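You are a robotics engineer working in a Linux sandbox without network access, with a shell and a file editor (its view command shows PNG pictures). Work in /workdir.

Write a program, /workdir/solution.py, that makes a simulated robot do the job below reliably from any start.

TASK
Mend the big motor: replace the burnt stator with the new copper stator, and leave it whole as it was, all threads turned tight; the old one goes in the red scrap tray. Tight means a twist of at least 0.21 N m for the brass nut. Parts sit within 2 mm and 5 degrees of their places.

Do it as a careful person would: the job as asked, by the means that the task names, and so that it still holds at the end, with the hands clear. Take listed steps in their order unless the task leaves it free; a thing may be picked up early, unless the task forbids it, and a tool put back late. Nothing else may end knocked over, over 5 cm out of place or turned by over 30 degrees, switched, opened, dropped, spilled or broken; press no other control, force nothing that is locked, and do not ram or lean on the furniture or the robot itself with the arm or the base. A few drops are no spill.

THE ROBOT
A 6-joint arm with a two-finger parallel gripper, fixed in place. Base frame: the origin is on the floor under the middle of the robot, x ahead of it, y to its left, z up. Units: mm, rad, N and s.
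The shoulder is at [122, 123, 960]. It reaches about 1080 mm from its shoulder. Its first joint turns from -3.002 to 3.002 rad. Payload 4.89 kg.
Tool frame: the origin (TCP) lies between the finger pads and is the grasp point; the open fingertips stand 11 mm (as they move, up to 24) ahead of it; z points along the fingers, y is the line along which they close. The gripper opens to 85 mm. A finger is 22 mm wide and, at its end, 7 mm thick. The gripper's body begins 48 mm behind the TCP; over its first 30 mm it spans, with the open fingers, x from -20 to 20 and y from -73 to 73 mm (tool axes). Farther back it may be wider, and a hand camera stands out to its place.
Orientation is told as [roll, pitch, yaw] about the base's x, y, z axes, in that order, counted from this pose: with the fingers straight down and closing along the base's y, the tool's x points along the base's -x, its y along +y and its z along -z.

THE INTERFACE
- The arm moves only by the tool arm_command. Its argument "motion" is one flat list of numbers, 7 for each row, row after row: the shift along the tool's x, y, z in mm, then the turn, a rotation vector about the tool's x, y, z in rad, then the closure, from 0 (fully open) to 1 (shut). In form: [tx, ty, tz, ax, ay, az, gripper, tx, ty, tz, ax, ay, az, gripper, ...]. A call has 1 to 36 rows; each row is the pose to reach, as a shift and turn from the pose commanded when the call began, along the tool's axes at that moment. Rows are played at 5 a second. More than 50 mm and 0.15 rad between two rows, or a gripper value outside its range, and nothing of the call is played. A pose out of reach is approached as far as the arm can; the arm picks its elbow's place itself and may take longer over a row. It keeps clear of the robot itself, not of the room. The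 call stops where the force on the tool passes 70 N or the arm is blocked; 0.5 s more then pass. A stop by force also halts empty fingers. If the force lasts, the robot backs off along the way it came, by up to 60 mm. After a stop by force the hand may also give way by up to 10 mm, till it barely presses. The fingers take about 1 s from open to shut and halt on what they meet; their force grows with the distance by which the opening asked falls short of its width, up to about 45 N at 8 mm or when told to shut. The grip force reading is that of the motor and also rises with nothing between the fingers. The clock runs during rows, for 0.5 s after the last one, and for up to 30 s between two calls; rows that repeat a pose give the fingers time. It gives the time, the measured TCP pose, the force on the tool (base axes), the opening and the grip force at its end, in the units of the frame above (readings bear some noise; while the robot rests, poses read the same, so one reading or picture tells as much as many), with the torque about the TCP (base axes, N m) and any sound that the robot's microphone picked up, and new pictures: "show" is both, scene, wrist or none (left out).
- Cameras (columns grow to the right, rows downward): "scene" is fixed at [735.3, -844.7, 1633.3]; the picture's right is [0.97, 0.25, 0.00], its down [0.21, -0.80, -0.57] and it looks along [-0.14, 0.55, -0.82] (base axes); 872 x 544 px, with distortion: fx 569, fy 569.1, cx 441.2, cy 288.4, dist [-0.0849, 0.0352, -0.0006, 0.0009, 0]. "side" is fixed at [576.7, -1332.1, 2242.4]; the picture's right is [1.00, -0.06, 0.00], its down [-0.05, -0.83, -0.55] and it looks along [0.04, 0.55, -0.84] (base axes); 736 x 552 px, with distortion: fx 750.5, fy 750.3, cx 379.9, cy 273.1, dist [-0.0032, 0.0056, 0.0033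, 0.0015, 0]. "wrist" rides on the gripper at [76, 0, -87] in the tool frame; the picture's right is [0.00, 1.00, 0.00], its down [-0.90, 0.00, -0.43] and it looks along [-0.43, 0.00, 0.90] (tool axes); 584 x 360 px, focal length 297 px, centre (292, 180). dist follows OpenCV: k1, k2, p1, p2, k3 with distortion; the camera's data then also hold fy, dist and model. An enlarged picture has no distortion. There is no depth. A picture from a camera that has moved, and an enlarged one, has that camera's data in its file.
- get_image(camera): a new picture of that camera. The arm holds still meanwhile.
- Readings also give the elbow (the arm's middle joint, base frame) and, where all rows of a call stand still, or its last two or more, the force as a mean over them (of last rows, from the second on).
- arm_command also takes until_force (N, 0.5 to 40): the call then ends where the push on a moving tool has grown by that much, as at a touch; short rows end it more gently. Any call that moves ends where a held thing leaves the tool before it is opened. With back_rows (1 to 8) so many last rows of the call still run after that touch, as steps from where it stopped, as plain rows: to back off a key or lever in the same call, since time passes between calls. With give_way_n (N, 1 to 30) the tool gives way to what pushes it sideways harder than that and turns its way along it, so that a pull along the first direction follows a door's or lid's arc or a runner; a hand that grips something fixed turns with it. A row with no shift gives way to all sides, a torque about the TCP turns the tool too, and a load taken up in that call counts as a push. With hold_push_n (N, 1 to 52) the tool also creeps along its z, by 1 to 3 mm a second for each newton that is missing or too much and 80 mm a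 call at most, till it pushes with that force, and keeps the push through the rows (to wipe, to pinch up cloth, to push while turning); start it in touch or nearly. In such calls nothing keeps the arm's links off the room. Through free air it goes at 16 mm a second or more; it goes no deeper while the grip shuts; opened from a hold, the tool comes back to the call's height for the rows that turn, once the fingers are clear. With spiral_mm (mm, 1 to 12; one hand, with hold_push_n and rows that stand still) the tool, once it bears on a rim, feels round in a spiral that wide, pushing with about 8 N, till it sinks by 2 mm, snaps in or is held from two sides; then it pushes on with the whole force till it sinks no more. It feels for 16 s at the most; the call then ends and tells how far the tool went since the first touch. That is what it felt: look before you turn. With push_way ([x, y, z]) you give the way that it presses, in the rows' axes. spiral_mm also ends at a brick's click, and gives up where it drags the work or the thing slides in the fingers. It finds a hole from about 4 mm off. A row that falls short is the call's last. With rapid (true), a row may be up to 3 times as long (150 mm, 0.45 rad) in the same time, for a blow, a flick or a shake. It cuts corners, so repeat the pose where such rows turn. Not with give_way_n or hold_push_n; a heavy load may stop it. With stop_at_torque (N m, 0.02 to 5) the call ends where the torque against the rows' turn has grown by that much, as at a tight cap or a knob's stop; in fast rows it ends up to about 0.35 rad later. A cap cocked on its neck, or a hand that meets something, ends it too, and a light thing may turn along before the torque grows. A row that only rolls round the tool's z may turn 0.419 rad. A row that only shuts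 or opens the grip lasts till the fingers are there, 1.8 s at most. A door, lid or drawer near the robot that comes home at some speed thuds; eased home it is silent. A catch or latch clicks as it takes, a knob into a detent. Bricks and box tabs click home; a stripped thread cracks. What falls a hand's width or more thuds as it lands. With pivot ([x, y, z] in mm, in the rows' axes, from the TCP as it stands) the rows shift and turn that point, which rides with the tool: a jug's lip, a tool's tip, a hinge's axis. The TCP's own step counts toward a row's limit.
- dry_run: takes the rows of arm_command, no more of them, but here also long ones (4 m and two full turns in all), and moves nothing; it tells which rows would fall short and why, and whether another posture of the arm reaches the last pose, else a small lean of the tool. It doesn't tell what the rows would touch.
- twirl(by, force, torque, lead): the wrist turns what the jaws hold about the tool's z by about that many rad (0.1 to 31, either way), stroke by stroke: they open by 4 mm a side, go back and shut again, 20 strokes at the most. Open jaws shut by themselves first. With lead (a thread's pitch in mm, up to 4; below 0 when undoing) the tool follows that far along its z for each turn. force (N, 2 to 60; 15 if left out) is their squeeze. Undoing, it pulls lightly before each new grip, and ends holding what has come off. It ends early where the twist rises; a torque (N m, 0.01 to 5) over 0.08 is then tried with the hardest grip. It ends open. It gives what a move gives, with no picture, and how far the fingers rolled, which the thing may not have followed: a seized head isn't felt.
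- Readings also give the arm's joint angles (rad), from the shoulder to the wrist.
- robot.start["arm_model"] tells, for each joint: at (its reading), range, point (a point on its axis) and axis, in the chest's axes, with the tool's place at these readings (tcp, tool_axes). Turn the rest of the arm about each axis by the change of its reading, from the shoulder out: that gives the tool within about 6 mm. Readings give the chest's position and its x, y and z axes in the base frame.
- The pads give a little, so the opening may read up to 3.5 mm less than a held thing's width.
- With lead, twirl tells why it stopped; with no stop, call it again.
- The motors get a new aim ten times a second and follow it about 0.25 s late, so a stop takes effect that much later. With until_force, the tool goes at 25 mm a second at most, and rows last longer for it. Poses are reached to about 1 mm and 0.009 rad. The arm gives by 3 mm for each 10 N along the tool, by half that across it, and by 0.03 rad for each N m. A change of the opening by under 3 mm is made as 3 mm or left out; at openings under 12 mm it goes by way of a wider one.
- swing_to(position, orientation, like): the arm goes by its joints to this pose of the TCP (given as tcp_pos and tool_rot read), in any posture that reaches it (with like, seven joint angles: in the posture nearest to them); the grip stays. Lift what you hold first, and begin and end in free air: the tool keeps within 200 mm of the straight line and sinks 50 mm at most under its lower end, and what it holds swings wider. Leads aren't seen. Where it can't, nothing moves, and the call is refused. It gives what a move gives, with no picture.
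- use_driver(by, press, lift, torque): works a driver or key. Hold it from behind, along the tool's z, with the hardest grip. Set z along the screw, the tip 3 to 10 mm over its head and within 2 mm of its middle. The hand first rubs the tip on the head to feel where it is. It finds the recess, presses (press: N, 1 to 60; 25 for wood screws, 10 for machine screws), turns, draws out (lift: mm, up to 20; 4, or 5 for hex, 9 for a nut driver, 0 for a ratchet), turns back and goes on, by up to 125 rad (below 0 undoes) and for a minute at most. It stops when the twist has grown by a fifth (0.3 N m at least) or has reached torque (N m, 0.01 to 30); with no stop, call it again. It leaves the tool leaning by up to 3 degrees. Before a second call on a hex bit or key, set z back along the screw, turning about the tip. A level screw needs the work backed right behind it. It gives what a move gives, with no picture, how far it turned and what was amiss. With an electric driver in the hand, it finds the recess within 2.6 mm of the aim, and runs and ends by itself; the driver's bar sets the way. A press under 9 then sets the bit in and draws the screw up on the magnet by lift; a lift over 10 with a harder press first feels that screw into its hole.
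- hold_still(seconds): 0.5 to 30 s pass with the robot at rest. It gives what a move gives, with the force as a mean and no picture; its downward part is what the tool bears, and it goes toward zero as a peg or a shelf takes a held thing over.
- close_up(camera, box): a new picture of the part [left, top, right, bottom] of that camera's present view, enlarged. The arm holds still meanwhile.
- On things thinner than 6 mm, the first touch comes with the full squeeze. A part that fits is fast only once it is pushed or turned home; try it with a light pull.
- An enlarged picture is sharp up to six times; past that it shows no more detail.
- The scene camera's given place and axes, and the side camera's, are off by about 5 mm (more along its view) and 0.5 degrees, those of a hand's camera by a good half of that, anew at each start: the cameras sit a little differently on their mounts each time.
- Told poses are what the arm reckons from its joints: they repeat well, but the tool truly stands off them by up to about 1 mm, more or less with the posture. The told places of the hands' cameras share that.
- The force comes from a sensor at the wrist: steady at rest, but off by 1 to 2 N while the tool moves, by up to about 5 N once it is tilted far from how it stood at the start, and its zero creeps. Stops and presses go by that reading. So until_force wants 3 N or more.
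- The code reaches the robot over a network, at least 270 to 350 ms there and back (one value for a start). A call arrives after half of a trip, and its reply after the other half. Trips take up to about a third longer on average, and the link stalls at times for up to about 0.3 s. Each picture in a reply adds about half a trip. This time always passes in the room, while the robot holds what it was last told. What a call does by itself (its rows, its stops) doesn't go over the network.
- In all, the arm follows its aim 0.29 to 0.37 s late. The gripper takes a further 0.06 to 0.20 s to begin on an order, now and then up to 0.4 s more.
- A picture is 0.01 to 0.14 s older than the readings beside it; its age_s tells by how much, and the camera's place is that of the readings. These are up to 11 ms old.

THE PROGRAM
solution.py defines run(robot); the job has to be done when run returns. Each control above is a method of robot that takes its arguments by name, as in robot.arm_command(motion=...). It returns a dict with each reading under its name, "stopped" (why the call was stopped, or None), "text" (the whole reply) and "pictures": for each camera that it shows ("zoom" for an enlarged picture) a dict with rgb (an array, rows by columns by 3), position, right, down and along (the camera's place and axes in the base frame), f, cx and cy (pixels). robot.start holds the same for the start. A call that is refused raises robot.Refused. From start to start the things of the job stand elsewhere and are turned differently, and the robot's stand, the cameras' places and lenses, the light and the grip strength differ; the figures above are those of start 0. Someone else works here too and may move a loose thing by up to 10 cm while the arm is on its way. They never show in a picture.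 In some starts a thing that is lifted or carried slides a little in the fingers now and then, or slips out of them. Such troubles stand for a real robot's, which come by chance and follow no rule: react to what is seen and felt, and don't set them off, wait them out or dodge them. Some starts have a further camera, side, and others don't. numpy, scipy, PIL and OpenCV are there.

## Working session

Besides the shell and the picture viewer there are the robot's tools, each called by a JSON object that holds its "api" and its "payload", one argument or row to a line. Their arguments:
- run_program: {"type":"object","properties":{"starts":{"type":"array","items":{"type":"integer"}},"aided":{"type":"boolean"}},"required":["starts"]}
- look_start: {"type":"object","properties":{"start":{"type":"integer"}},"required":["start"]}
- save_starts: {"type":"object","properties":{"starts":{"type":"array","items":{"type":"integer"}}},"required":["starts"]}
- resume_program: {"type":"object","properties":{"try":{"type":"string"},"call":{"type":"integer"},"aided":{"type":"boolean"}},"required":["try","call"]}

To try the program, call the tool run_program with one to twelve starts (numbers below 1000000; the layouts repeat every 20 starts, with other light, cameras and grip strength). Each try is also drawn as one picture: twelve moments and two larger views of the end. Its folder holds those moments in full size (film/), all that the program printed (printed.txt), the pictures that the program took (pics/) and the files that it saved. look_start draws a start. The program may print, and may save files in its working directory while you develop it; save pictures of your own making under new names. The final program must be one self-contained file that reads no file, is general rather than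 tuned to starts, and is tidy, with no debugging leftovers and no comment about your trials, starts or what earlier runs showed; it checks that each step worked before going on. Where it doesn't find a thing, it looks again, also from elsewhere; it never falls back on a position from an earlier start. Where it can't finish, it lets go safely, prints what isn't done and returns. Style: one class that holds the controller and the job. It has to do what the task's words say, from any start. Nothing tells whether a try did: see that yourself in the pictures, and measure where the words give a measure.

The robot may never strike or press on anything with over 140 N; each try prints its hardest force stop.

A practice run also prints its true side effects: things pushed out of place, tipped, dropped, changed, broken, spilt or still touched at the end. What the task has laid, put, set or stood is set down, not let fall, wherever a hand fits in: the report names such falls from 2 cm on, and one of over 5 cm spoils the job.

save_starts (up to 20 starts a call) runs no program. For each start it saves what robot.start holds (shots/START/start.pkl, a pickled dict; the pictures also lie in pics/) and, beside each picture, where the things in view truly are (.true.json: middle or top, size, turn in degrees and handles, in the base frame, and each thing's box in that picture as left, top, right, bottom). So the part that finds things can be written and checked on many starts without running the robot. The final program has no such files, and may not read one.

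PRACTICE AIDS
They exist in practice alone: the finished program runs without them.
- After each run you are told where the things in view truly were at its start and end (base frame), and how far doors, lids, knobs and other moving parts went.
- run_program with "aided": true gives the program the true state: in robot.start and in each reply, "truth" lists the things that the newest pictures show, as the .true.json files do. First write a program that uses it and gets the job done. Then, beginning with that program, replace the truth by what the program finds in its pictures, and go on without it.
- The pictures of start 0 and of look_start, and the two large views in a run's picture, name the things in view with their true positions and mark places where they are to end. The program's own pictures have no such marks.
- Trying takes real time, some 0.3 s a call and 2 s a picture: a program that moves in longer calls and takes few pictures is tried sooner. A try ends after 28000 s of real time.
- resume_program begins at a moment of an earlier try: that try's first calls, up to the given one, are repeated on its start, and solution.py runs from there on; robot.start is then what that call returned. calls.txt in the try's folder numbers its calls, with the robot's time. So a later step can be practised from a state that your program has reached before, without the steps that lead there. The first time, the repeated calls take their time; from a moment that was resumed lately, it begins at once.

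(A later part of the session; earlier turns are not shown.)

{"api": "run_program", "payload": {
  "starts": [212,213,214,215,216,217,218,219,221,226,227,222]
}}

```text
start 212: the program ran to its end; ended at 562 s after 282 calls; force stops 0; side effects: none; picture: runs/025_start212/film.png
truly, at the start (base frame, mm): copper stator middle [502.0, -552.0, 751.0], turned -100.0 degrees; large motor bell middle [573.0, -403.0, 795.0], turned -45.0 degrees; brass nut middle [573.0, -403.0, 818.0], turned -45.0 degrees; burnt stator middle [573.0, -403.0, 790.0], turned -45.0 degrees; red scrap tray top [460.0, -276.0, 744.0], turned -45.0 degrees; red scrap tray middle [460.0, -276.0, 752.0], turned -45.0 degrees
truly, at the end (base frame, mm): copper stator middle [573.0, -403.0, 790.0], turned -105.0 degrees; large motor bell middle [573.0, -403.0, 795.0], turned -41.0 degrees; brass nut middle [573.0, -403.0, 818.0], turned -44.0 degrees; burnt stator middle [461.0, -276.0, 755.0], turned -45.0 degrees; red scrap tray top [460.0, -276.0, 744.0], turned -45.0 degrees; leaflet middle [764.0, -303.0, 873.0], turned -44.0 degrees; red banana plug middle [780.0, -646.0, 746.0], turned -45.0 degrees; red scrap tray middle [460.0, -276.0, 752.0], turned -45.0 degrees; red test lead middle [745.0, -724.0, 743.0]; red banana plug middle [824.0, -689.0, 746.0], turned -45.0 degrees
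The motor has its copper stator, the nut is tight and the burnt stator is in the tray.

start 213: the program ran to its end; ended at 664 s after 324 calls; force stops 0; side effects: none; picture: runs/025_start213/film.png
truly, at the start (base frame, mm): copper stator middle [849.0, -565.0, 751.0], turned -2.0 degrees; large motor bell middle [750.0, -438.0, 795.0], turned -45.0 degrees; brass nut middle [750.0, -438.0, 818.0], turned -45.0 degrees; burnt stator middle [750.0, -438.0, 790.0], turned -45.0 degrees; red scrap tray top [636.0, -311.0, 744.0], turned -45.0 degrees
truly, at the end (base frame, mm): copper stator middle [749.0, -439.0, 790.0], turned 16.0 degrees; large motor bell middle [750.0, -438.0, 795.0], turned -41.0 degrees; brass nut middle [750.0, -438.0, 818.0], turned -51.0 degrees; burnt stator middle [636.0, -313.0, 755.0], turned -45.0 degrees; red scrap tray top [636.0, -311.0, 744.0], turned -45.0 degrees; red banana plug middle [957.0, -681.0, 746.0], turned -45.0 degrees; red scrap tray middle [636.0, -311.0, 752.0], turned -45.0 degrees; red test lead middle [922.0, -760.0, 743.0]; leaflet middle [899.0, -276.0, 873.0], turned -44.0 degrees; red banana plug middle [1001.0, -725.0, 746.0], turned -45.0 degrees
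The motor has its copper stator, the nut is tight and the burnt stator is in the tray.

start 214: the program ran to its end; ended at 582 s after 283 calls; force stops 0; side effects: none; picture: runs/025_start214/film.png
truly, at the start (base frame, mm): copper stator middle [626.0, -590.0, 751.0], turned 29.0 degrees; large motor bell middle [679.0, -438.0, 795.0], turned -45.0 degrees; brass nut middle [679.0, -438.0, 818.0], turned -45.0 degrees; burnt stator middle [679.0, -438.0, 790.0], turned -45.0 degrees; red scrap tray top [566.0, -311.0, 744.0], turned -45.0 degrees; red scrap tray middle [566.0, -311.0, 752.0], turned -45.0 degrees
truly, at the end (base frame, mm): copper stator middle [679.0, -439.0, 790.0], turned 15.0 degrees; large motor bell middle [679.0, -438.0, 795.0], turned -41.0 degrees; brass nut middle [679.0, -438.0, 818.0], turned -51.0 degrees; burnt stator middle [564.0, -311.0, 755.0], turned -44.0 degrees; red scrap tray top [566.0, -311.0, 744.0], turned -45.0 degrees; red banana plug middle [886.0, -681.0, 746.0], turned -45.0 degrees; red scrap tray middle [566.0, -311.0, 752.0], turned -45.0 degrees; leaflet middle [830.0, -291.0, 873.0], turned -49.0 degrees; red test lead middle [852.0, -760.0, 743.0]; red banana plug middle [930.0, -725.0, 746.0], turned -45.0 degrees
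The motor has its copper stator, the nut is tight and the burnt stator is in the tray.

start 215: the program ran to its end; ended at 613 s after 326 calls; force stops 0; side effects: none; picture: runs/025_start215/film.png
truly, at the start (base frame, mm): copper stator middle [728.0, -460.0, 751.0], turned 57.0 degrees; large motor bell middle [643.0, -332.0, 795.0], turned -45.0 degrees; brass nut middle [643.0, -332.0, 818.0], turned -45.0 degrees; burnt stator middle [643.0, -332.0, 790.0], turned -45.0 degrees; red scrap tray top [530.0, -205.0, 744.0], turned -45.0 degrees; red scrap tray middle [530.0, -205.0, 752.0], turned -45.0 degrees; leaflet middle [819.0, -216.0, 873.0], turned -51.0 degrees; door lever middle [573.0, 236.0, 1021.0], turned to -0.0 degrees (shut 0.0, open 40.0)
truly, at the end (base frame, mm): copper stator middle [644.0, -332.0, 790.0], turned 50.0 degrees; large motor bell middle [643.0, -332.0, 795.0], turned -37.0 degrees; brass nut middle [643.0, -332.0, 818.0], turned -68.0 degrees; burnt stator middle [529.0, -204.0, 755.0], turned -46.0 degrees; red scrap tray top [530.0, -205.0, 744.0], turned -45.0 degrees; leaflet middle [819.0, -216.0, 873.0], turned -51.0 degrees; red banana plug middle [851.0, -575.0, 746.0], turned -45.0 degrees; red scrap tray middle [530.0, -205.0, 752.0], turned -45.0 degrees; red test lead middle [816.0, -654.0, 743.0]; red banana plug middle [894.0, -619.0, 746.0], turned -45.0 degrees
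truly, parts that move: door lever turns from 0 (shut) to 40 (open) degrees: -0 at the start, -0 to -0 on the way, -0 at the end
SLIP nut [ -86. -103.   68.]
Setback: the nut slipped out of the fingers.
SLIP nut [ -85. -103.  131.]
Setback: the nut slipped out of the fingers.
The motor has its copper stator, the nut is tight and the burnt stator is in the tray.

start 216: the program ran to its end; ended at 574 s after 283 calls; force stops 0; side effects: none; picture: runs/025_start216/film.png
truly, at the start (base frame, mm): copper stator middle [663.0, -464.0, 751.0], turned 115.0 degrees; large motor bell middle [643.0, -332.0, 795.0], turned -45.0 degrees; brass nut middle [643.0, -332.0, 818.0], turned -45.0 degrees; burnt stator middle [643.0, -332.0, 790.0], turned -45.0 degrees; red scrap tray top [530.0, -205.0, 744.0], turned -45.0 degrees; red scrap tray middle [530.0, -205.0, 752.0], turned -45.0 degrees; door lever middle [573.0, 236.0, 1021.0], turned to -0.0 degrees (shut 0.0, open 40.0); leaflet middle [811.0, -226.0, 873.0], turned -42.0 degrees
truly, at the end (base frame, mm): copper stator middle [644.0, -333.0, 790.0], turned 106.0 degrees; large motor bell middle [643.0, -332.0, 795.0], turned -45.0 degrees; brass nut middle [643.0, -332.0, 818.0], turned -54.0 degrees; burnt stator middle [528.0, -207.0, 755.0], turned -45.0 degrees; red scrap tray top [530.0, -205.0, 744.0], turned -45.0 degrees; leaflet middle [811.0, -226.0, 873.0], turned -42.0 degrees; red banana plug middle [851.0, -575.0, 746.0], turned -45.0 degrees; red scrap tray middle [530.0, -205.0, 752.0], turned -45.0 degrees; red test lead middle [816.0, -654.0, 743.0]; red banana plug middle [894.0, -619.0, 746.0], turned -45.0 degrees
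truly, parts that move: door lever turns from 0 (shut) to 40 (open) degrees: -0 at the start, -0 to -0 on the way, -0 at the end
The motor has its copper stator, the nut is tight and the burnt stator is in the tray.

start 217: the program ran to its end; ended at 693 s after 364 calls; force stops 0; side effects: none; picture: runs/025_start217/film.png
truly, at the start (base frame, mm): copper stator middle [481.0, -541.0, 751.0], turned 141.0 degrees; large motor bell middle [573.0, -403.0, 795.0], turned -45.0 degrees; brass nut middle [573.0, -403.0, 818.0], turned -45.0 degrees; burnt stator middle [573.0, -403.0, 790.0], turned -45.0 degrees; red scrap tray top [460.0, -276.0, 744.0], turned -45.0 degrees; leaflet middle [717.0, -255.0, 873.0], turned -47.0 degrees; red scrap tray middle [460.0, -276.0, 752.0], turned -45.0 degrees; door lever middle [503.0, 165.0, 1021.0], turned to -0.0 degrees (shut 0.0, open 40.0)
truly, at the end (base frame, mm): copper stator middle [573.0, -403.0, 790.0], turned 136.0 degrees; large motor bell middle [573.0, -403.0, 795.0], turned -43.0 degrees; brass nut middle [573.0, -403.0, 818.0], turned -69.0 degrees; burnt stator middle [459.0, -277.0, 755.0], turned -45.0 degrees; red scrap tray top [460.0, -276.0, 744.0], turned -45.0 degrees; red banana plug middle [780.0, -646.0, 746.0], turned -45.0 degrees; leaflet middle [717.0, -255.0, 873.0], turned -47.0 degrees; red scrap tray middle [460.0, -276.0, 752.0], turned -45.0 degrees; red test lead middle [745.0, -724.0, 743.0]; red banana plug middle [824.0, -689.0, 746.0], turned -45.0 degrees
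truly, parts that move: door lever turns from 0 (shut) to 40 (open) degrees: -0 at the start, -0 to -0 on the way, -0 at the end
SLIP nut [-86. -98. 130.]
Setback: the nut slipped out of the fingers.
Setback: the hand cannot get at the nut.
Setback: the hand cannot get at the nut.
Setback: the hand cannot get at the nut.
The motor has its copper stator, the nut is tight and the burnt stator is in the tray.

start 218: the program ran to its end; ended at 583 s after 283 calls; force stops 0; side effects: none; picture: runs/025_start218/film.png
truly, at the start (base frame, mm): copper stator middle [669.0, -544.0, 751.0], turned -122.0 degrees; large motor bell middle [679.0, -438.0, 795.0], turned -45.0 degrees; brass nut middle [679.0, -438.0, 818.0], turned -45.0 degrees; burnt stator middle [679.0, -438.0, 790.0], turned -45.0 degrees; red scrap tray top [566.0, -311.0, 744.0], turned -45.0 degrees; door lever middle [609.0, 130.0, 1021.0], turned to -0.0 degrees (shut 0.0, open 40.0); red scrap tray middle [566.0, -311.0, 752.0], turned -45.0 degrees
truly, at the end (base frame, mm): copper stator middle [679.0, -438.0, 790.0], turned -135.0 degrees; large motor bell middle [679.0, -438.0, 795.0], turned -44.0 degrees; brass nut middle [679.0, -438.0, 818.0], turned -46.0 degrees; burnt stator middle [563.0, -313.0, 755.0], turned -45.0 degrees; red scrap tray top [566.0, -311.0, 744.0], turned -45.0 degrees; red banana plug middle [886.0, -681.0, 746.0], turned -45.0 degrees; leaflet middle [848.0, -312.0, 873.0], turned -40.0 degrees; red scrap tray middle [566.0, -311.0, 752.0], turned -45.0 degrees; red test lead middle [852.0, -760.0, 743.0]; red banana plug middle [930.0, -725.0, 746.0], turned -45.0 degrees
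truly, parts that move: door lever turns from 0 (shut) to 40 (open) degrees: -0 at the start, -0 to -0 on the way, -0 at the end
The motor has its copper stator, the nut is tight and the burnt stator is in the tray.

start 219: the program ran to its end; ended at 637 s after 309 calls; force stops 0; side effects: none; picture: runs/025_start219/film.png
truly, at the start (base frame, mm): copper stator middle [780.0, -584.0, 751.0], turned 113.0 degrees; large motor bell middle [714.0, -403.0, 795.0], turned -45.0 degrees; brass nut middle [714.0, -403.0, 818.0], turned -45.0 degrees; burnt stator middle [714.0, -403.0, 790.0], turned -45.0 degrees; red scrap tray top [601.0, -276.0, 744.0], turned -45.0 degrees; door lever middle [643.0, 164.0, 1021.0], turned to -0.0 degrees (shut 0.0, open 40.0); door middle [439.0, 368.0, 999.0], turned to 0.1 degrees (shut 0.0, open 100.0)
truly, at the end (base frame, mm): copper stator middle [714.0, -403.0, 790.0], turned 135.0 degrees; large motor bell middle [714.0, -403.0, 795.0], turned -40.0 degrees; brass nut middle [714.0, -403.0, 818.0], turned -60.0 degrees; burnt stator middle [600.0, -276.0, 755.0], turned -41.0 degrees; red scrap tray top [601.0, -276.0, 744.0], turned -45.0 degrees; leaflet middle [842.0, -258.0, 873.0], turned -48.0 degrees; red banana plug middle [921.0, -646.0, 746.0], turned -45.0 degrees; red scrap tray middle [601.0, -276.0, 752.0], turned -45.0 degrees; red test lead middle [887.0, -724.0, 743.0]; red banana plug middle [965.0, -689.0, 746.0], turned -45.0 degrees
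truly, parts that move: door lever turns from 0 (shut) to 40 (open) degrees: -0 at the start, -0 to -0 on the way, -0 at the end; door turns from 0 (shut) to 100 (open) degrees: 0.1 at the start, 0.1 to 0.1 on the way, 0.1 at the end
The motor has its copper stator, the nut is tight and the burnt stator is in the tray.

start 221: the program ran to its end; ended at 607 s after 313 calls; force stops 0; side effects: none; picture: runs/025_start221/film.png
truly, at the start (base frame, mm): copper stator middle [862.0, -586.0, 751.0], turned 5.0 degrees; large motor bell middle [750.0, -438.0, 795.0], turned -45.0 degrees; brass nut middle [750.0, -438.0, 818.0], turned -45.0 degrees; burnt stator middle [750.0, -438.0, 790.0], turned -45.0 degrees; red scrap tray top [636.0, -311.0, 744.0], turned -45.0 degrees; red scrap tray middle [636.0, -311.0, 752.0], turned -45.0 degrees
truly, at the end (base frame, mm): copper stator middle [749.0, -438.0, 790.0], turned 46.0 degrees; large motor bell middle [750.0, -438.0, 795.0], turned -40.0 degrees; brass nut middle [750.0, -438.0, 818.0], turned -54.0 degrees; burnt stator middle [635.0, -313.0, 755.0], turned -45.0 degrees; red scrap tray top [636.0, -311.0, 744.0], turned -45.0 degrees; red banana plug middle [957.0, -681.0, 746.0], turned -45.0 degrees; red scrap tray middle [636.0, -311.0, 752.0], turned -45.0 degrees; leaflet middle [925.0, -303.0, 873.0], turned -45.0 degrees; red test lead middle [922.0, -760.0, 743.0]; red banana plug middle [1001.0, -725.0, 746.0], turned -45.0 degrees; black banana plug middle [1037.0, -762.0, 746.0], turned -45.0 degrees
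The motor has its copper stator, the nut is tight and the burnt stator is in the tray.

start 226: the program ran to its end; ended at 640 s after 328 calls; force stops 0; side effects: none; picture: runs/025_start226/film.png
truly, at the start (base frame, mm): copper stator middle [862.0, -578.0, 751.0], turned 92.0 degrees; large motor bell middle [750.0, -438.0, 795.0], turned -45.0 degrees; brass nut middle [750.0, -438.0, 818.0], turned -45.0 degrees; burnt stator middle [750.0, -438.0, 790.0], turned -45.0 degrees; red scrap tray top [636.0, -311.0, 744.0], turned -45.0 degrees
truly, at the end (base frame, mm): copper stator middle [750.0, -438.0, 790.0], turned 105.0 degrees; large motor bell middle [750.0, -438.0, 795.0], turned -42.0 degrees; brass nut middle [750.0, -438.0, 818.0], turned -55.0 degrees; burnt stator middle [636.0, -311.0, 755.0], turned -45.0 degrees; red scrap tray top [636.0, -311.0, 744.0], turned -45.0 degrees; red banana plug middle [957.0, -681.0, 746.0], turned -45.0 degrees; red scrap tray middle [636.0, -311.0, 752.0], turned -45.0 degrees; red test lead middle [922.0, -760.0, 743.0]; leaflet middle [914.0, -289.0, 873.0], turned -44.0 degrees; red banana plug middle [1001.0, -725.0, 746.0], turned -45.0 degrees
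The motor has its copper stator, the nut is tight and the burnt stator is in the tray.

start 227: the program ran to its end; ended at 639 s after 330 calls; force stops 0; side effects: none; picture: runs/025_start227/film.png
truly, at the start (base frame, mm): copper stator middle [861.0, -460.0, 751.0], turned -112.0 degrees; large motor bell middle [750.0, -368.0, 795.0], turned -45.0 degrees; brass nut middle [750.0, -368.0, 818.0], turned -45.0 degrees; burnt stator middle [750.0, -368.0, 790.0], turned -45.0 degrees; red scrap tray top [636.0, -240.0, 744.0], turned -45.0 degrees; red scrap tray middle [636.0, -240.0, 752.0], turned -45.0 degrees
truly, at the end (base frame, mm): copper stator middle [750.0, -368.0, 790.0], turned -102.0 degrees; large motor bell middle [750.0, -368.0, 795.0], turned -42.0 degrees; brass nut middle [750.0, -368.0, 818.0], turned -54.0 degrees; burnt stator middle [635.0, -242.0, 755.0], turned -48.0 degrees; red scrap tray top [636.0, -240.0, 744.0], turned -45.0 degrees; leaflet middle [895.0, -235.0, 873.0], turned -41.0 degrees; red banana plug middle [957.0, -610.0, 746.0], turned -45.0 degrees; red scrap tray middle [636.0, -240.0, 752.0], turned -45.0 degrees; red test lead middle [922.0, -689.0, 743.0]; red banana plug middle [1001.0, -654.0, 746.0], turned -45.0 degrees; black banana plug middle [1037.0, -691.0, 746.0], turned -45.0 degrees
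SLIP bell [  -5. -119.   99.]
Setback: the bell slipped out of the fingers.
The motor has its copper stator, the nut is tight and the burnt stator is in the tray.

start 222: the program ran to its end; ended at 624 s after 301 calls; force stops 0; side effects: none; picture: runs/025_start222/film.png
truly, at the start (base frame, mm): copper stator middle [690.0, -488.0, 751.0], turned -131.0 degrees; large motor bell middle [643.0, -544.0, 795.0], turned -45.0 degrees; brass nut middle [643.0, -544.0, 818.0], turned -45.0 degrees; burnt stator middle [643.0, -544.0, 790.0], turned -45.0 degrees; red scrap tray top [530.0, -417.0, 744.0], turned -45.0 degrees
truly, at the end (base frame, mm): copper stator middle [644.0, -545.0, 790.0], turned -105.0 degrees; large motor bell middle [643.0, -544.0, 795.0], turned -40.0 degrees; brass nut middle [643.0, -544.0, 818.0], turned -42.0 degrees; burnt stator middle [530.0, -419.0, 755.0], turned -45.0 degrees; red scrap tray top [530.0, -417.0, 744.0], turned -45.0 degrees; red banana plug middle [851.0, -787.0, 746.0], turned -45.0 degrees; red scrap tray middle [530.0, -417.0, 752.0], turned -45.0 degrees; leaflet middle [782.0, -386.0, 873.0], turned -46.0 degrees; red test lead middle [816.0, -866.0, 743.0]; red banana plug middle [894.0, -831.0, 746.0], turned -45.0 degrees
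The motor has its copper stator, the nut is tight and the burnt stator is in the tray.
```

```bash
cd /workdir; wc -l dev/top.py dev/ctl.py; cat dev/top.py
```

```text
  385 dev/top.py
  581 dev/ctl.py
  966 total
"""Mend the big motor: swap its burnt stator for the copper one.

The nut and the bell come off and are parked on the bench, the burnt stator goes into the
scrap tray, and the motor is built up again round the copper stator. Every part is a ring,
so each is measured by fitting circles to its face: on the bench, in the fingers and on the
shaft. A part that falls is looked for, turned right way up and taken again.
Units are mm, rad, N and N m, in the robot's base frame.
"""
from copy import copy
from itertools import product
from types import SimpleNamespace

import cv2
import numpy as np
from scipy.optimize import least_squares
from scipy.signal import fftconvolve
from scipy.spatial.transform import Rotation

UP = np.array([0.0, 0.0, 1.0])
FINGERS_DOWN = np.diag([-1.0, 1.0, -1.0])

TRIES = 5
TRAVEL = 130.0  # height of the TCP above the bench between places
HOVER = 45.0  # from a grasp up to the pose that looks at the part
STROKE = 2.85  # the wrist rolls from -STROKE to STROKE
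TWISTS = (0.3, 0.45, 0.45)  # each well over the 0.21 N m that counts as tight
STEEP = 1.0  # a grip with this lean leaves the hand room to tip a part by a quarter turn
LEANS = (0.0, -0.2, 0.2, -0.35, 0.35, -0.5, 0.5, 0.75, STEEP)

# Poses about the motor: to the right, toward the card, up, and the hand's turn.
LOOKOUTS = ((70, -120, 260, 0), (20, 0, 230, 0), (-110, -110, 260, 0), (60, -70, 230, -1.4),
            (0, -170, 230, 0.5), (110, -130, 150, 0.9), (-130, -60, 150, -1.6), (0, -10, 150, -3.1))
CALIBRATION = ((0, 0, 70, 0), (35, 0, 45, 0), (-35, 0, 45, 0), (0, 35, 45, 0), (0, 0, 15, 0.9),
               (0, 0, 15, 0), (0, 0, 15, -1.6), (0, 0, 15, -3.1))

# Colours as ranges of hue (degrees), saturation and brightness (1 is the bench's grey).
BRASS = ((32, 52), (0.5, 1), (0.4, 9))
COPPER = ((16, 32), (0.45, 1), (0.6, 9))
RUST = ((10, 26), (0.4, 1), (0.25, 9))
RED = ((-10, 10), (0.5, 1), (0.3, 9))
DARK = ((-180, 180), (0, 1), (0, 0.45))

# The motor and its place. Heights are above the bench.
USUAL_BENCH = 740.0
SHAFT_TOP = 85.5
THREAD_START = 93.0  # top of the nut before its thread takes
PITCH = 1.25
BELL_DRAG = 0.08  # how far the nut turns the bell along as it tightens
MOTOR_COLOURS = ((BRASS, 85, 6, 12), (DARK, 55, 12, 24), (RUST, 30, 26, 34), (DARK, 6, 42, 50))
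MOTOR_SOLIDS = ((6, 55, 0), (30, 34, 0), (39, 0, 25), (SHAFT_TOP, 0, 6))  # top, half side, radius
TRAY_FLOOR, TRAY_RIM, TRAY_HALF = 4.0, 25.0, 58.0
CARD_LEAN = 0.45

# A ring is its radius and the span of it that shows: 1 faces the camera, -1 faces away.
ALL_ROUND = (-1, 1)
NUT_TOP = ((4.33, ALL_ROUND), (13.95, (0.3, 1)), (13.97, (-1, -0.92)))
NUT_UNDERSIDE = ((4.33, ALL_ROUND), (10.9, ALL_ROUND))
BELL_TOP = ((4.33, ALL_ROUND), (8.1, ALL_ROUND), (22.97, (-1, -0.85)))
BELL_UNDERSIDE = ((22.0, ALL_ROUND), (25.0, ALL_ROUND))
STATOR_TOP = ((6.23, ALL_ROUND), (9.57, ALL_ROUND))
STATOR_UNDERSIDE = ((7.2, ALL_ROUND), (9.57, ALL_ROUND))


def unit(vector):
    return np.asarray(vector, float) / np.linalg.norm(vector)


def turn(rotvec):
    return Rotation.from_rotvec(rotvec).as_matrix()


def rotvec_of(matrix):
    return Rotation.from_matrix(matrix).as_rotvec()


def wrap(angle):
    return (angle + np.pi) % (2 * np.pi) - np.pi


def at_height(point, z):
    return np.array([point[0], point[1], z])


def apart(a, b):
    """The distance between two points as seen from above."""
    return np.hypot(a[0] - b[0], a[1] - b[1])


def tilt_of(axis, reference=UP):
    return np.arccos(np.clip(axis @ reference, -1, 1))


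def aligning(start, end):
    """The least rotation that takes one unit vector to another."""
    axis = np.cross(start, end)
    sine = np.linalg.norm(axis)
    return turn(axis * np.arctan2(sine, start @ end) / max(sine, 1e-9))


def across(axis):
    """Two unit vectors square to the axis and to each other."""
    first = unit(np.cross([0, 1, 0] if abs(axis[1]) < 0.9 else [1, 0, 0], axis))
    return first, np.cross(axis, first)


def circle(axis, count):
    first, second = across(axis)
    angles = np.arange(count)[:, None] * 2 * np.pi / count
    return np.cos(angles) * first + np.sin(angles) * second


def square_grid(centre, axis, half, step):
    first, second = across(axis)
    steps = np.arange(-round(half / step), round(half / step) + 1) * step
    return centre + steps[None, :, None] * first + steps[:, None, None] * second


def make_view(picture):
    axes = np.column_stack([picture[name] for name in ("right", "down", "along")])
    return SimpleNamespace(
        rgb=picture["rgb"].astype(np.float32), origin=np.array(picture["position"], float),
        axes=axes, focal=np.array([picture["f"], picture.get("fy", picture["f"])]),
        middle=np.array([picture["cx"], picture["cy"]]) - 0.5,
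        dist=picture.get("dist", (0, 0)))


def project(view, points):
    local = (points - view.origin) @ view.axes
    flat = local[..., :2] / np.maximum(local[..., 2:], 1.0)
    spread = np.minimum((flat ** 2).sum(-1, keepdims=True), 1.5)
    return flat * (1 + view.dist[0] * spread + view.dist[1] * spread ** 2) * view.focal + view.middle


def slide(view, points, anchor, normal=UP):
    """Points moved along their lines of sight onto the plane through the anchor."""
    rays = points - view.origin
    return view.origin + rays * (((anchor - view.origin) @ normal) / (rays @ normal))[..., None]


def sample(view, image, points):
    """The image's values where the points show; zero outside the picture."""
    pixels = project(view, points).astype(np.float32)
    return cv2.remap(image, pixels[..., 0], pixels[..., 1], cv2.INTER_LINEAR)


def tinted(view, colour):
    """A mask of the pixels that have this colour, with the light's cast taken out."""
    image = cv2.GaussianBlur(view.rgb, (0, 0), 0.7)
    greys = image[image.min(2) >= 0.65 * image.max(2)]
    greys = greys[greys.sum(1) >= np.percentile(greys.sum(1), 40)]
    hsv = cv2.cvtColor(image / np.maximum(np.median(greys, 0), 1), cv2.COLOR_RGB2HSV)
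    hsv[..., 0] = (hsv[..., 0] + 180) % 360 - 180
    low, high = np.transpose(colour)
    return ((hsv >= low) & (hsv <= high)).all(2).astype(np.float32)


def edges(image):
    """Each pixel's edge as a complex number of size 0 to 1, at twice the edge's angle."""
    image = cv2.GaussianBlur(np.sqrt(image), (0, 0), 1.0)
    slope = cv2.Sobel(image, -1, 1, 0) + 1j * cv2.Sobel(image, -1, 0, 1)
    doubled = (slope ** 2).sum(-1)
    return doubled / (np.abs(doubled) + 6.0)


def band_share(mask, inner, outer, step):
    """For each cell, the share of the mask in a band round it."""
    radii = np.linalg.norm(square_grid(np.zeros(3), UP, outer, step), axis=2)
    band = (radii >= inner) & (radii <= outer)
    return np.maximum(fftconvolve(mask, band / band.sum(), mode="same"), 0)


def best_places(grid, score, least, spacing, count):
    places, score = [], score.copy()
    while len(places) < count and score.max() > least:
        places.append(grid[np.unravel_index(score.argmax(), score.shape)])
        score[np.linalg.norm(grid - places[-1], axis=2) < spacing] = 0
    return places


def seek_rings(view, rings, centre, axis, reach):
    """Where in this plane the picture's edges best run along the first two rings."""
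    radii = [radius for radius, _ in rings[:2]]
    step = max(0.25, radii[0] / 40)
    rim = round((max(radii) + 1.5) / step)
    grid = square_grid(centre, axis, reach + rim * step, step)
    steps = np.arange(-rim, rim + 1) * step
    offsets = steps[None] + 1j * steps[:, None]
    bands = [np.exp(-0.5 * ((np.abs(offsets) - radius) / step) ** 2) for radius in radii]
    pattern = sum(band / band.sum() for band in bands) * np.exp(-2j * np.angle(offsets)) / len(bands)
    score = fftconvolve(edges(sample(view, view.rgb, grid)), pattern, mode="valid").real
    row, column = np.unravel_index(score.argmax(), score.shape)
    return score.max(), grid[row + rim, column + rim], axis


def ring_edges(view, image, rings, centre, axis, window):
    """The strongest edges near the rings: points, their rings' radii and all radii sought."""
    outward = circle(axis, 90)
    sight = view.origin - centre
    facing = outward @ unit(sight - axis * (sight @ axis))
    spans = [outward[(facing >= low) & (facing <= high)] for _, (low, high) in rings]
    radii = np.repeat([radius for radius, _ in rings], [len(span) for span in spans])
    outward = np.concatenate(spans)
    offsets = np.linspace(-window, window, 21)
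    lines = sample(view, image, centre + outward[:, None] * (radii[:, None] + offsets)[..., None])
    slope = np.linalg.norm(np.gradient(lines, offsets, axis=1), axis=2)
    peak = slope.argmax(1)
    found = np.flatnonzero((peak > 0) & (peak < 20) & (slope.max(1) > 12))
    before, top, after = (slope[found, peak[found] + shift] for shift in (-1, 0, 1))
    between = 0.5 * (before - after) / np.minimum(before - 2 * top + after, -1e-6)
    measured = radii[found] + offsets[peak[found]] + between * window / 10
    return centre + outward[found] * measured[:, None], radii[found], radii


def fit_rings(view, rings, centre, axis, may_tilt):
    """Refine a face's centre and axis; the quality is the share seen of the worse of its main rings."""
    image = cv2.GaussianBlur(view.rgb, (0, 0), 0.8)
    for window, unknowns in ((0.9, 3), (0.6, 3), (0.5, 5), (0.35, 5), (0.35, 5)):
        points, radii, sought = ring_edges(view, image, rings, centre, axis, window)
        if len(points) < 20:
            return 0.0, centre, axis

        def pose(x):
            return centre + x[:3], (unit(axis + 0.05 * x[3:] @ across(axis)) if len(x) > 3 else axis)

        def misfit(x):
            middle, normal = pose(x)
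            return np.linalg.norm(slide(view, points, middle, normal) - middle, axis=1) - radii

        fit = least_squares(misfit, np.zeros(unknowns if may_tilt else 3), loss="cauchy",
                            f_scale=window / 5, max_nfev=20)
        centre, axis = pose(fit.x)
    seen = radii[np.abs(fit.fun) < 0.12]
    return min(np.sum(seen == radius) / np.sum(sought == radius) for radius, _ in rings[:2]), centre, axis


def likely_poses(view, part, centre, axis):
    """Centres and normals that the part's face may have, in rounds: as guessed, leaning, lying."""
    deeper = 0.015 * (centre - view.origin)
    leaning = [unit(axis + lean * side) for lean in (0.25, 0.55) for side in circle(axis, 8)]
    lying = [side for side in circle(UP, 64) if side @ unit(deeper) < -0.3]
    return [[(centre, axis)],
            [(centre + depth * deeper, axis) for depth in range(-6, 7)],
            [(centre + depth * deeper, normal) for depth, normal in product(range(-4, 5, 2), leaning)],
            [(centre + depth * deeper + (normal - axis * (axis @ normal)) * part.height / 2, normal)
             for depth, normal in product((-2, 0, 2), lying)]]


def find_face(view, faces, rounds, reach, may_tilt=True):
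    """The top or underside that shows near one of the poses, or None."""
    fits = [(0.0, None, None, None)]
    for number, poses in enumerate(rounds):
        for inverted, rings in zip((False, True), faces):
            guesses = sorted((seek_rings(view, rings, *pose, reach) for pose in poses), key=lambda guess: -guess[0])
            fits += [(*fit_rings(view, rings, *pose, may_tilt), inverted) for _, *pose in guesses[:4]]
        quality, centre, axis, inverted = max(fits, key=lambda fit: fit[0])
        if quality > (0.5 if number else 0.7):
            return SimpleNamespace(centre=centre, axis=axis, inverted=inverted, view=view)
    return None


def pattern_turn(face, folds, frame):
    """How far the teeth or spokes of an upright face are turned from the frame's first axis."""
    angles = np.arange(240) * 2 * np.pi / 240
    outward = np.column_stack([np.cos(angles), np.sin(angles)]) @ frame[:, :2].T
    image = cv2.GaussianBlur(np.log(face.view.rgb.mean(2) + 8), (0, 0), 1.0)
    grey = sample(face.view, image, face.centre + np.linspace(12, 18, 12)[:, None, None] * outward)
    gaps = np.minimum(np.abs(np.roll(grey, 1, 1) - np.roll(grey, -1, 1)), 0.2).mean(0)
    return np.angle(-gaps @ np.exp(1j * folds * angles)) / folds


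def motor_guesses(view, bench):
    """Where the nut's top may be: places with the motor's stack of colours."""
    grid = square_grid(at_height([0, 0], bench), UP, 1100, 3)
    score = 1.0
    for colour, height, inner, outer in MOTOR_COLOURS:
        mask = sample(view, tinted(view, colour), grid + height * UP)
        score = score * band_share(mask, inner, outer, 3)
    return best_places(grid + SHAFT_TOP * UP, score, 0.002, 40, 4)


def plate_angle(view, foot):
    """The direction of the motor's square edges, to within a quarter turn."""
    doubled = edges(sample(view, view.rgb, square_grid(foot + 15 * UP, UP, 80, 1.0)))
    return np.angle((doubled ** 2 * np.abs(doubled) ** 2).sum()) / 4


def card_side(views, foot, angle):
    """Of the plate's four sides, the one toward the card that is printed with rust-red motors."""
    grid = square_grid(foot, UP, 500, 3.0)
    printed = sum(sample(view, tinted(view, RUST), grid) for view in views)
    sides = [turn((angle + quarter * np.pi / 2) * UP)[:, 0] for quarter in range(4)]
    return max(sides, key=lambda side: printed[np.linalg.norm(grid - foot - 300 * side, axis=2) < 190].sum())


def card_foot(view, foot, back):
    """The line where the pale card stands on the bench: a point on it and its inward normal."""
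    grey = cv2.GaussianBlur(np.log(view.rgb.mean(2) + 5), (0, 0), 0.8)
    offsets, lines = np.arange(60.0, 220.0), []
    for angle in np.arange(-0.25, 0.26, 0.01):
        normal = turn(angle * UP) @ back
        points = (foot + offsets[:, None, None] * normal
                  + np.arange(-150, 200, 3)[None, :, None] * np.cross(normal, UP))
        values = sample(view, grey, points)
        rise = np.clip(values[4:] - values[:-4], -0.12, 0.12).mean(1)
        first = np.argmax(rise >= 0.8 * rise.max())
        lines.append((rise.max(), foot + offsets[first + 3] * normal, normal))
    return max(lines, key=lambda line: line[0])[1:]


def tray_middle(view, near):
    """The middle of the red tray's foot, or None. It shows red at its foot and at its rim."""
    grid = square_grid(near, UP, 330, 2.0)
    red, inside = tinted(view, RED), 1
    for height in (0, TRAY_RIM):
        mask = cv2.morphologyEx((sample(view, red, grid + height * UP) > 0.5).astype(np.uint8),
                                cv2.MORPH_OPEN, np.ones((5, 5)))
        outlines = cv2.findContours(mask, cv2.RETR_EXTERNAL, cv2.CHAIN_APPROX_SIMPLE)[0]
        if not outlines:
            return None
        hull = cv2.convexHull(max(outlines, key=cv2.contourArea))
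        inside = inside & cv2.fillConvexPoly(np.zeros_like(mask), hull, 1)
    if inside.sum() * 4 < TRAY_HALF ** 2:
        return None
    (column, row), _, _ = cv2.minAreaRect(cv2.findNonZero(inside))
    return grid[round(row), round(column)]


def bare_spots(view, foot):
    """Roomy places on the bare bench, those nearest to the motor and the robot first."""
    grid = square_grid(foot, UP, 330, 2.0)
    image = sample(view, view.rgb, grid)
    plain = ((np.abs(edges(image)) < 0.4) & (image.sum(2) > 0)).astype(np.uint8)
    _, regions, stats, _ = cv2.connectedComponentsWithStats(plain, connectivity=4)
    bench = regions == 1 + stats[1:, cv2.CC_STAT_AREA].argmax()
    room = 2.0 * cv2.distanceTransform(bench.astype(np.uint8), cv2.DIST_L2, 5)
    merit = (1000 + 2 * np.minimum(room, 55) - np.linalg.norm(grid - foot, axis=2)
             - 0.3 * np.linalg.norm(grid[..., :2], axis=2))
    return best_places(grid, merit * (room > 35), 0, 20, 60)


def part_guesses(view, part, foot, card):
    """Where the part's top may be: patches of its colour and size in front of the card."""
    grid = square_grid(foot + part.height * UP, UP, 400, 2.0)
    mask, radius = sample(view, tinted(view, part.colour), grid), part.width / 2
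    score = band_share(mask, 0.4 * radius, 0.9 * radius, 2.0) - band_share(mask, 1.5 * radius, 2 * radius, 2.0)
    line, inward = card
    return best_places(grid, score * ((line - grid) @ inward > 0), 0.15, part.width, 5)


def fingertip(opening):
    """How far the fingertips stand ahead of the TCP; the fingers swing on links."""
    return np.sqrt(57.5 ** 2 - (opening / 2 - 5.5) ** 2) - 33.0


def hand_outline(width):
    """Points on the fingers, open and round a part this wide, the gripper and the camera (tool frame)."""
    half, tip = width / 2 + 10, fingertip(width)
    finger = ((half - 7, tip), (half, tip), (half + 7, tip), (half + 13, tip - 20), (half + 22, tip - 40))
    body = ((0, -48), (36, -48), (73, -48), (73, -78))
    points = [(x, side * y, z) for x, side, (y, z) in product((-11, 0, 11), (-1, 1), finger)]
    points += [(x, side * y, z) for x, side, (y, z) in product((-20, 20), (-1, 1), body)]
    points += product((55, 70, 85, 100), (-24, -8, 8, 24), (-68, -110))
    return np.vstack([points] + [45 * circle(UP, 12) - back * UP for back in (80, 130, 180)])


def grip_on(part, lean):
    """The part's top centre and axis in the tool frame, for a hand that leans by this much."""
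    axis = np.array([np.sin(lean), 0.0, -np.cos(lean)])
    above_pads = part.depth - 6 * np.cos(lean) - 11 * abs(np.sin(lean))
    return (fingertip(part.width) - 6) * UP + above_pads * axis, axis


def resting(part, ground, axis):
    """The centre of a part's face when it stands or lies on this spot with the face that way."""
    middle = part.height * axis[2] + part.width * np.hypot(*axis[:2])
    return ground + (middle * UP + part.height * axis) / 2


def make_part(name, width, height, depth, seat, folds, faces, colour):
    """A part. It is gripped down to depth, has folds teeth or spokes and sits with its top at seat.

    Its top and axis are those of the face last seen, which is the underside while it is inverted.
    """
    return SimpleNamespace(name=name, width=width, height=height, depth=depth, seat=seat, folds=folds,
                           faces=faces, colour=colour, top=None, axis=UP, inverted=False)
```

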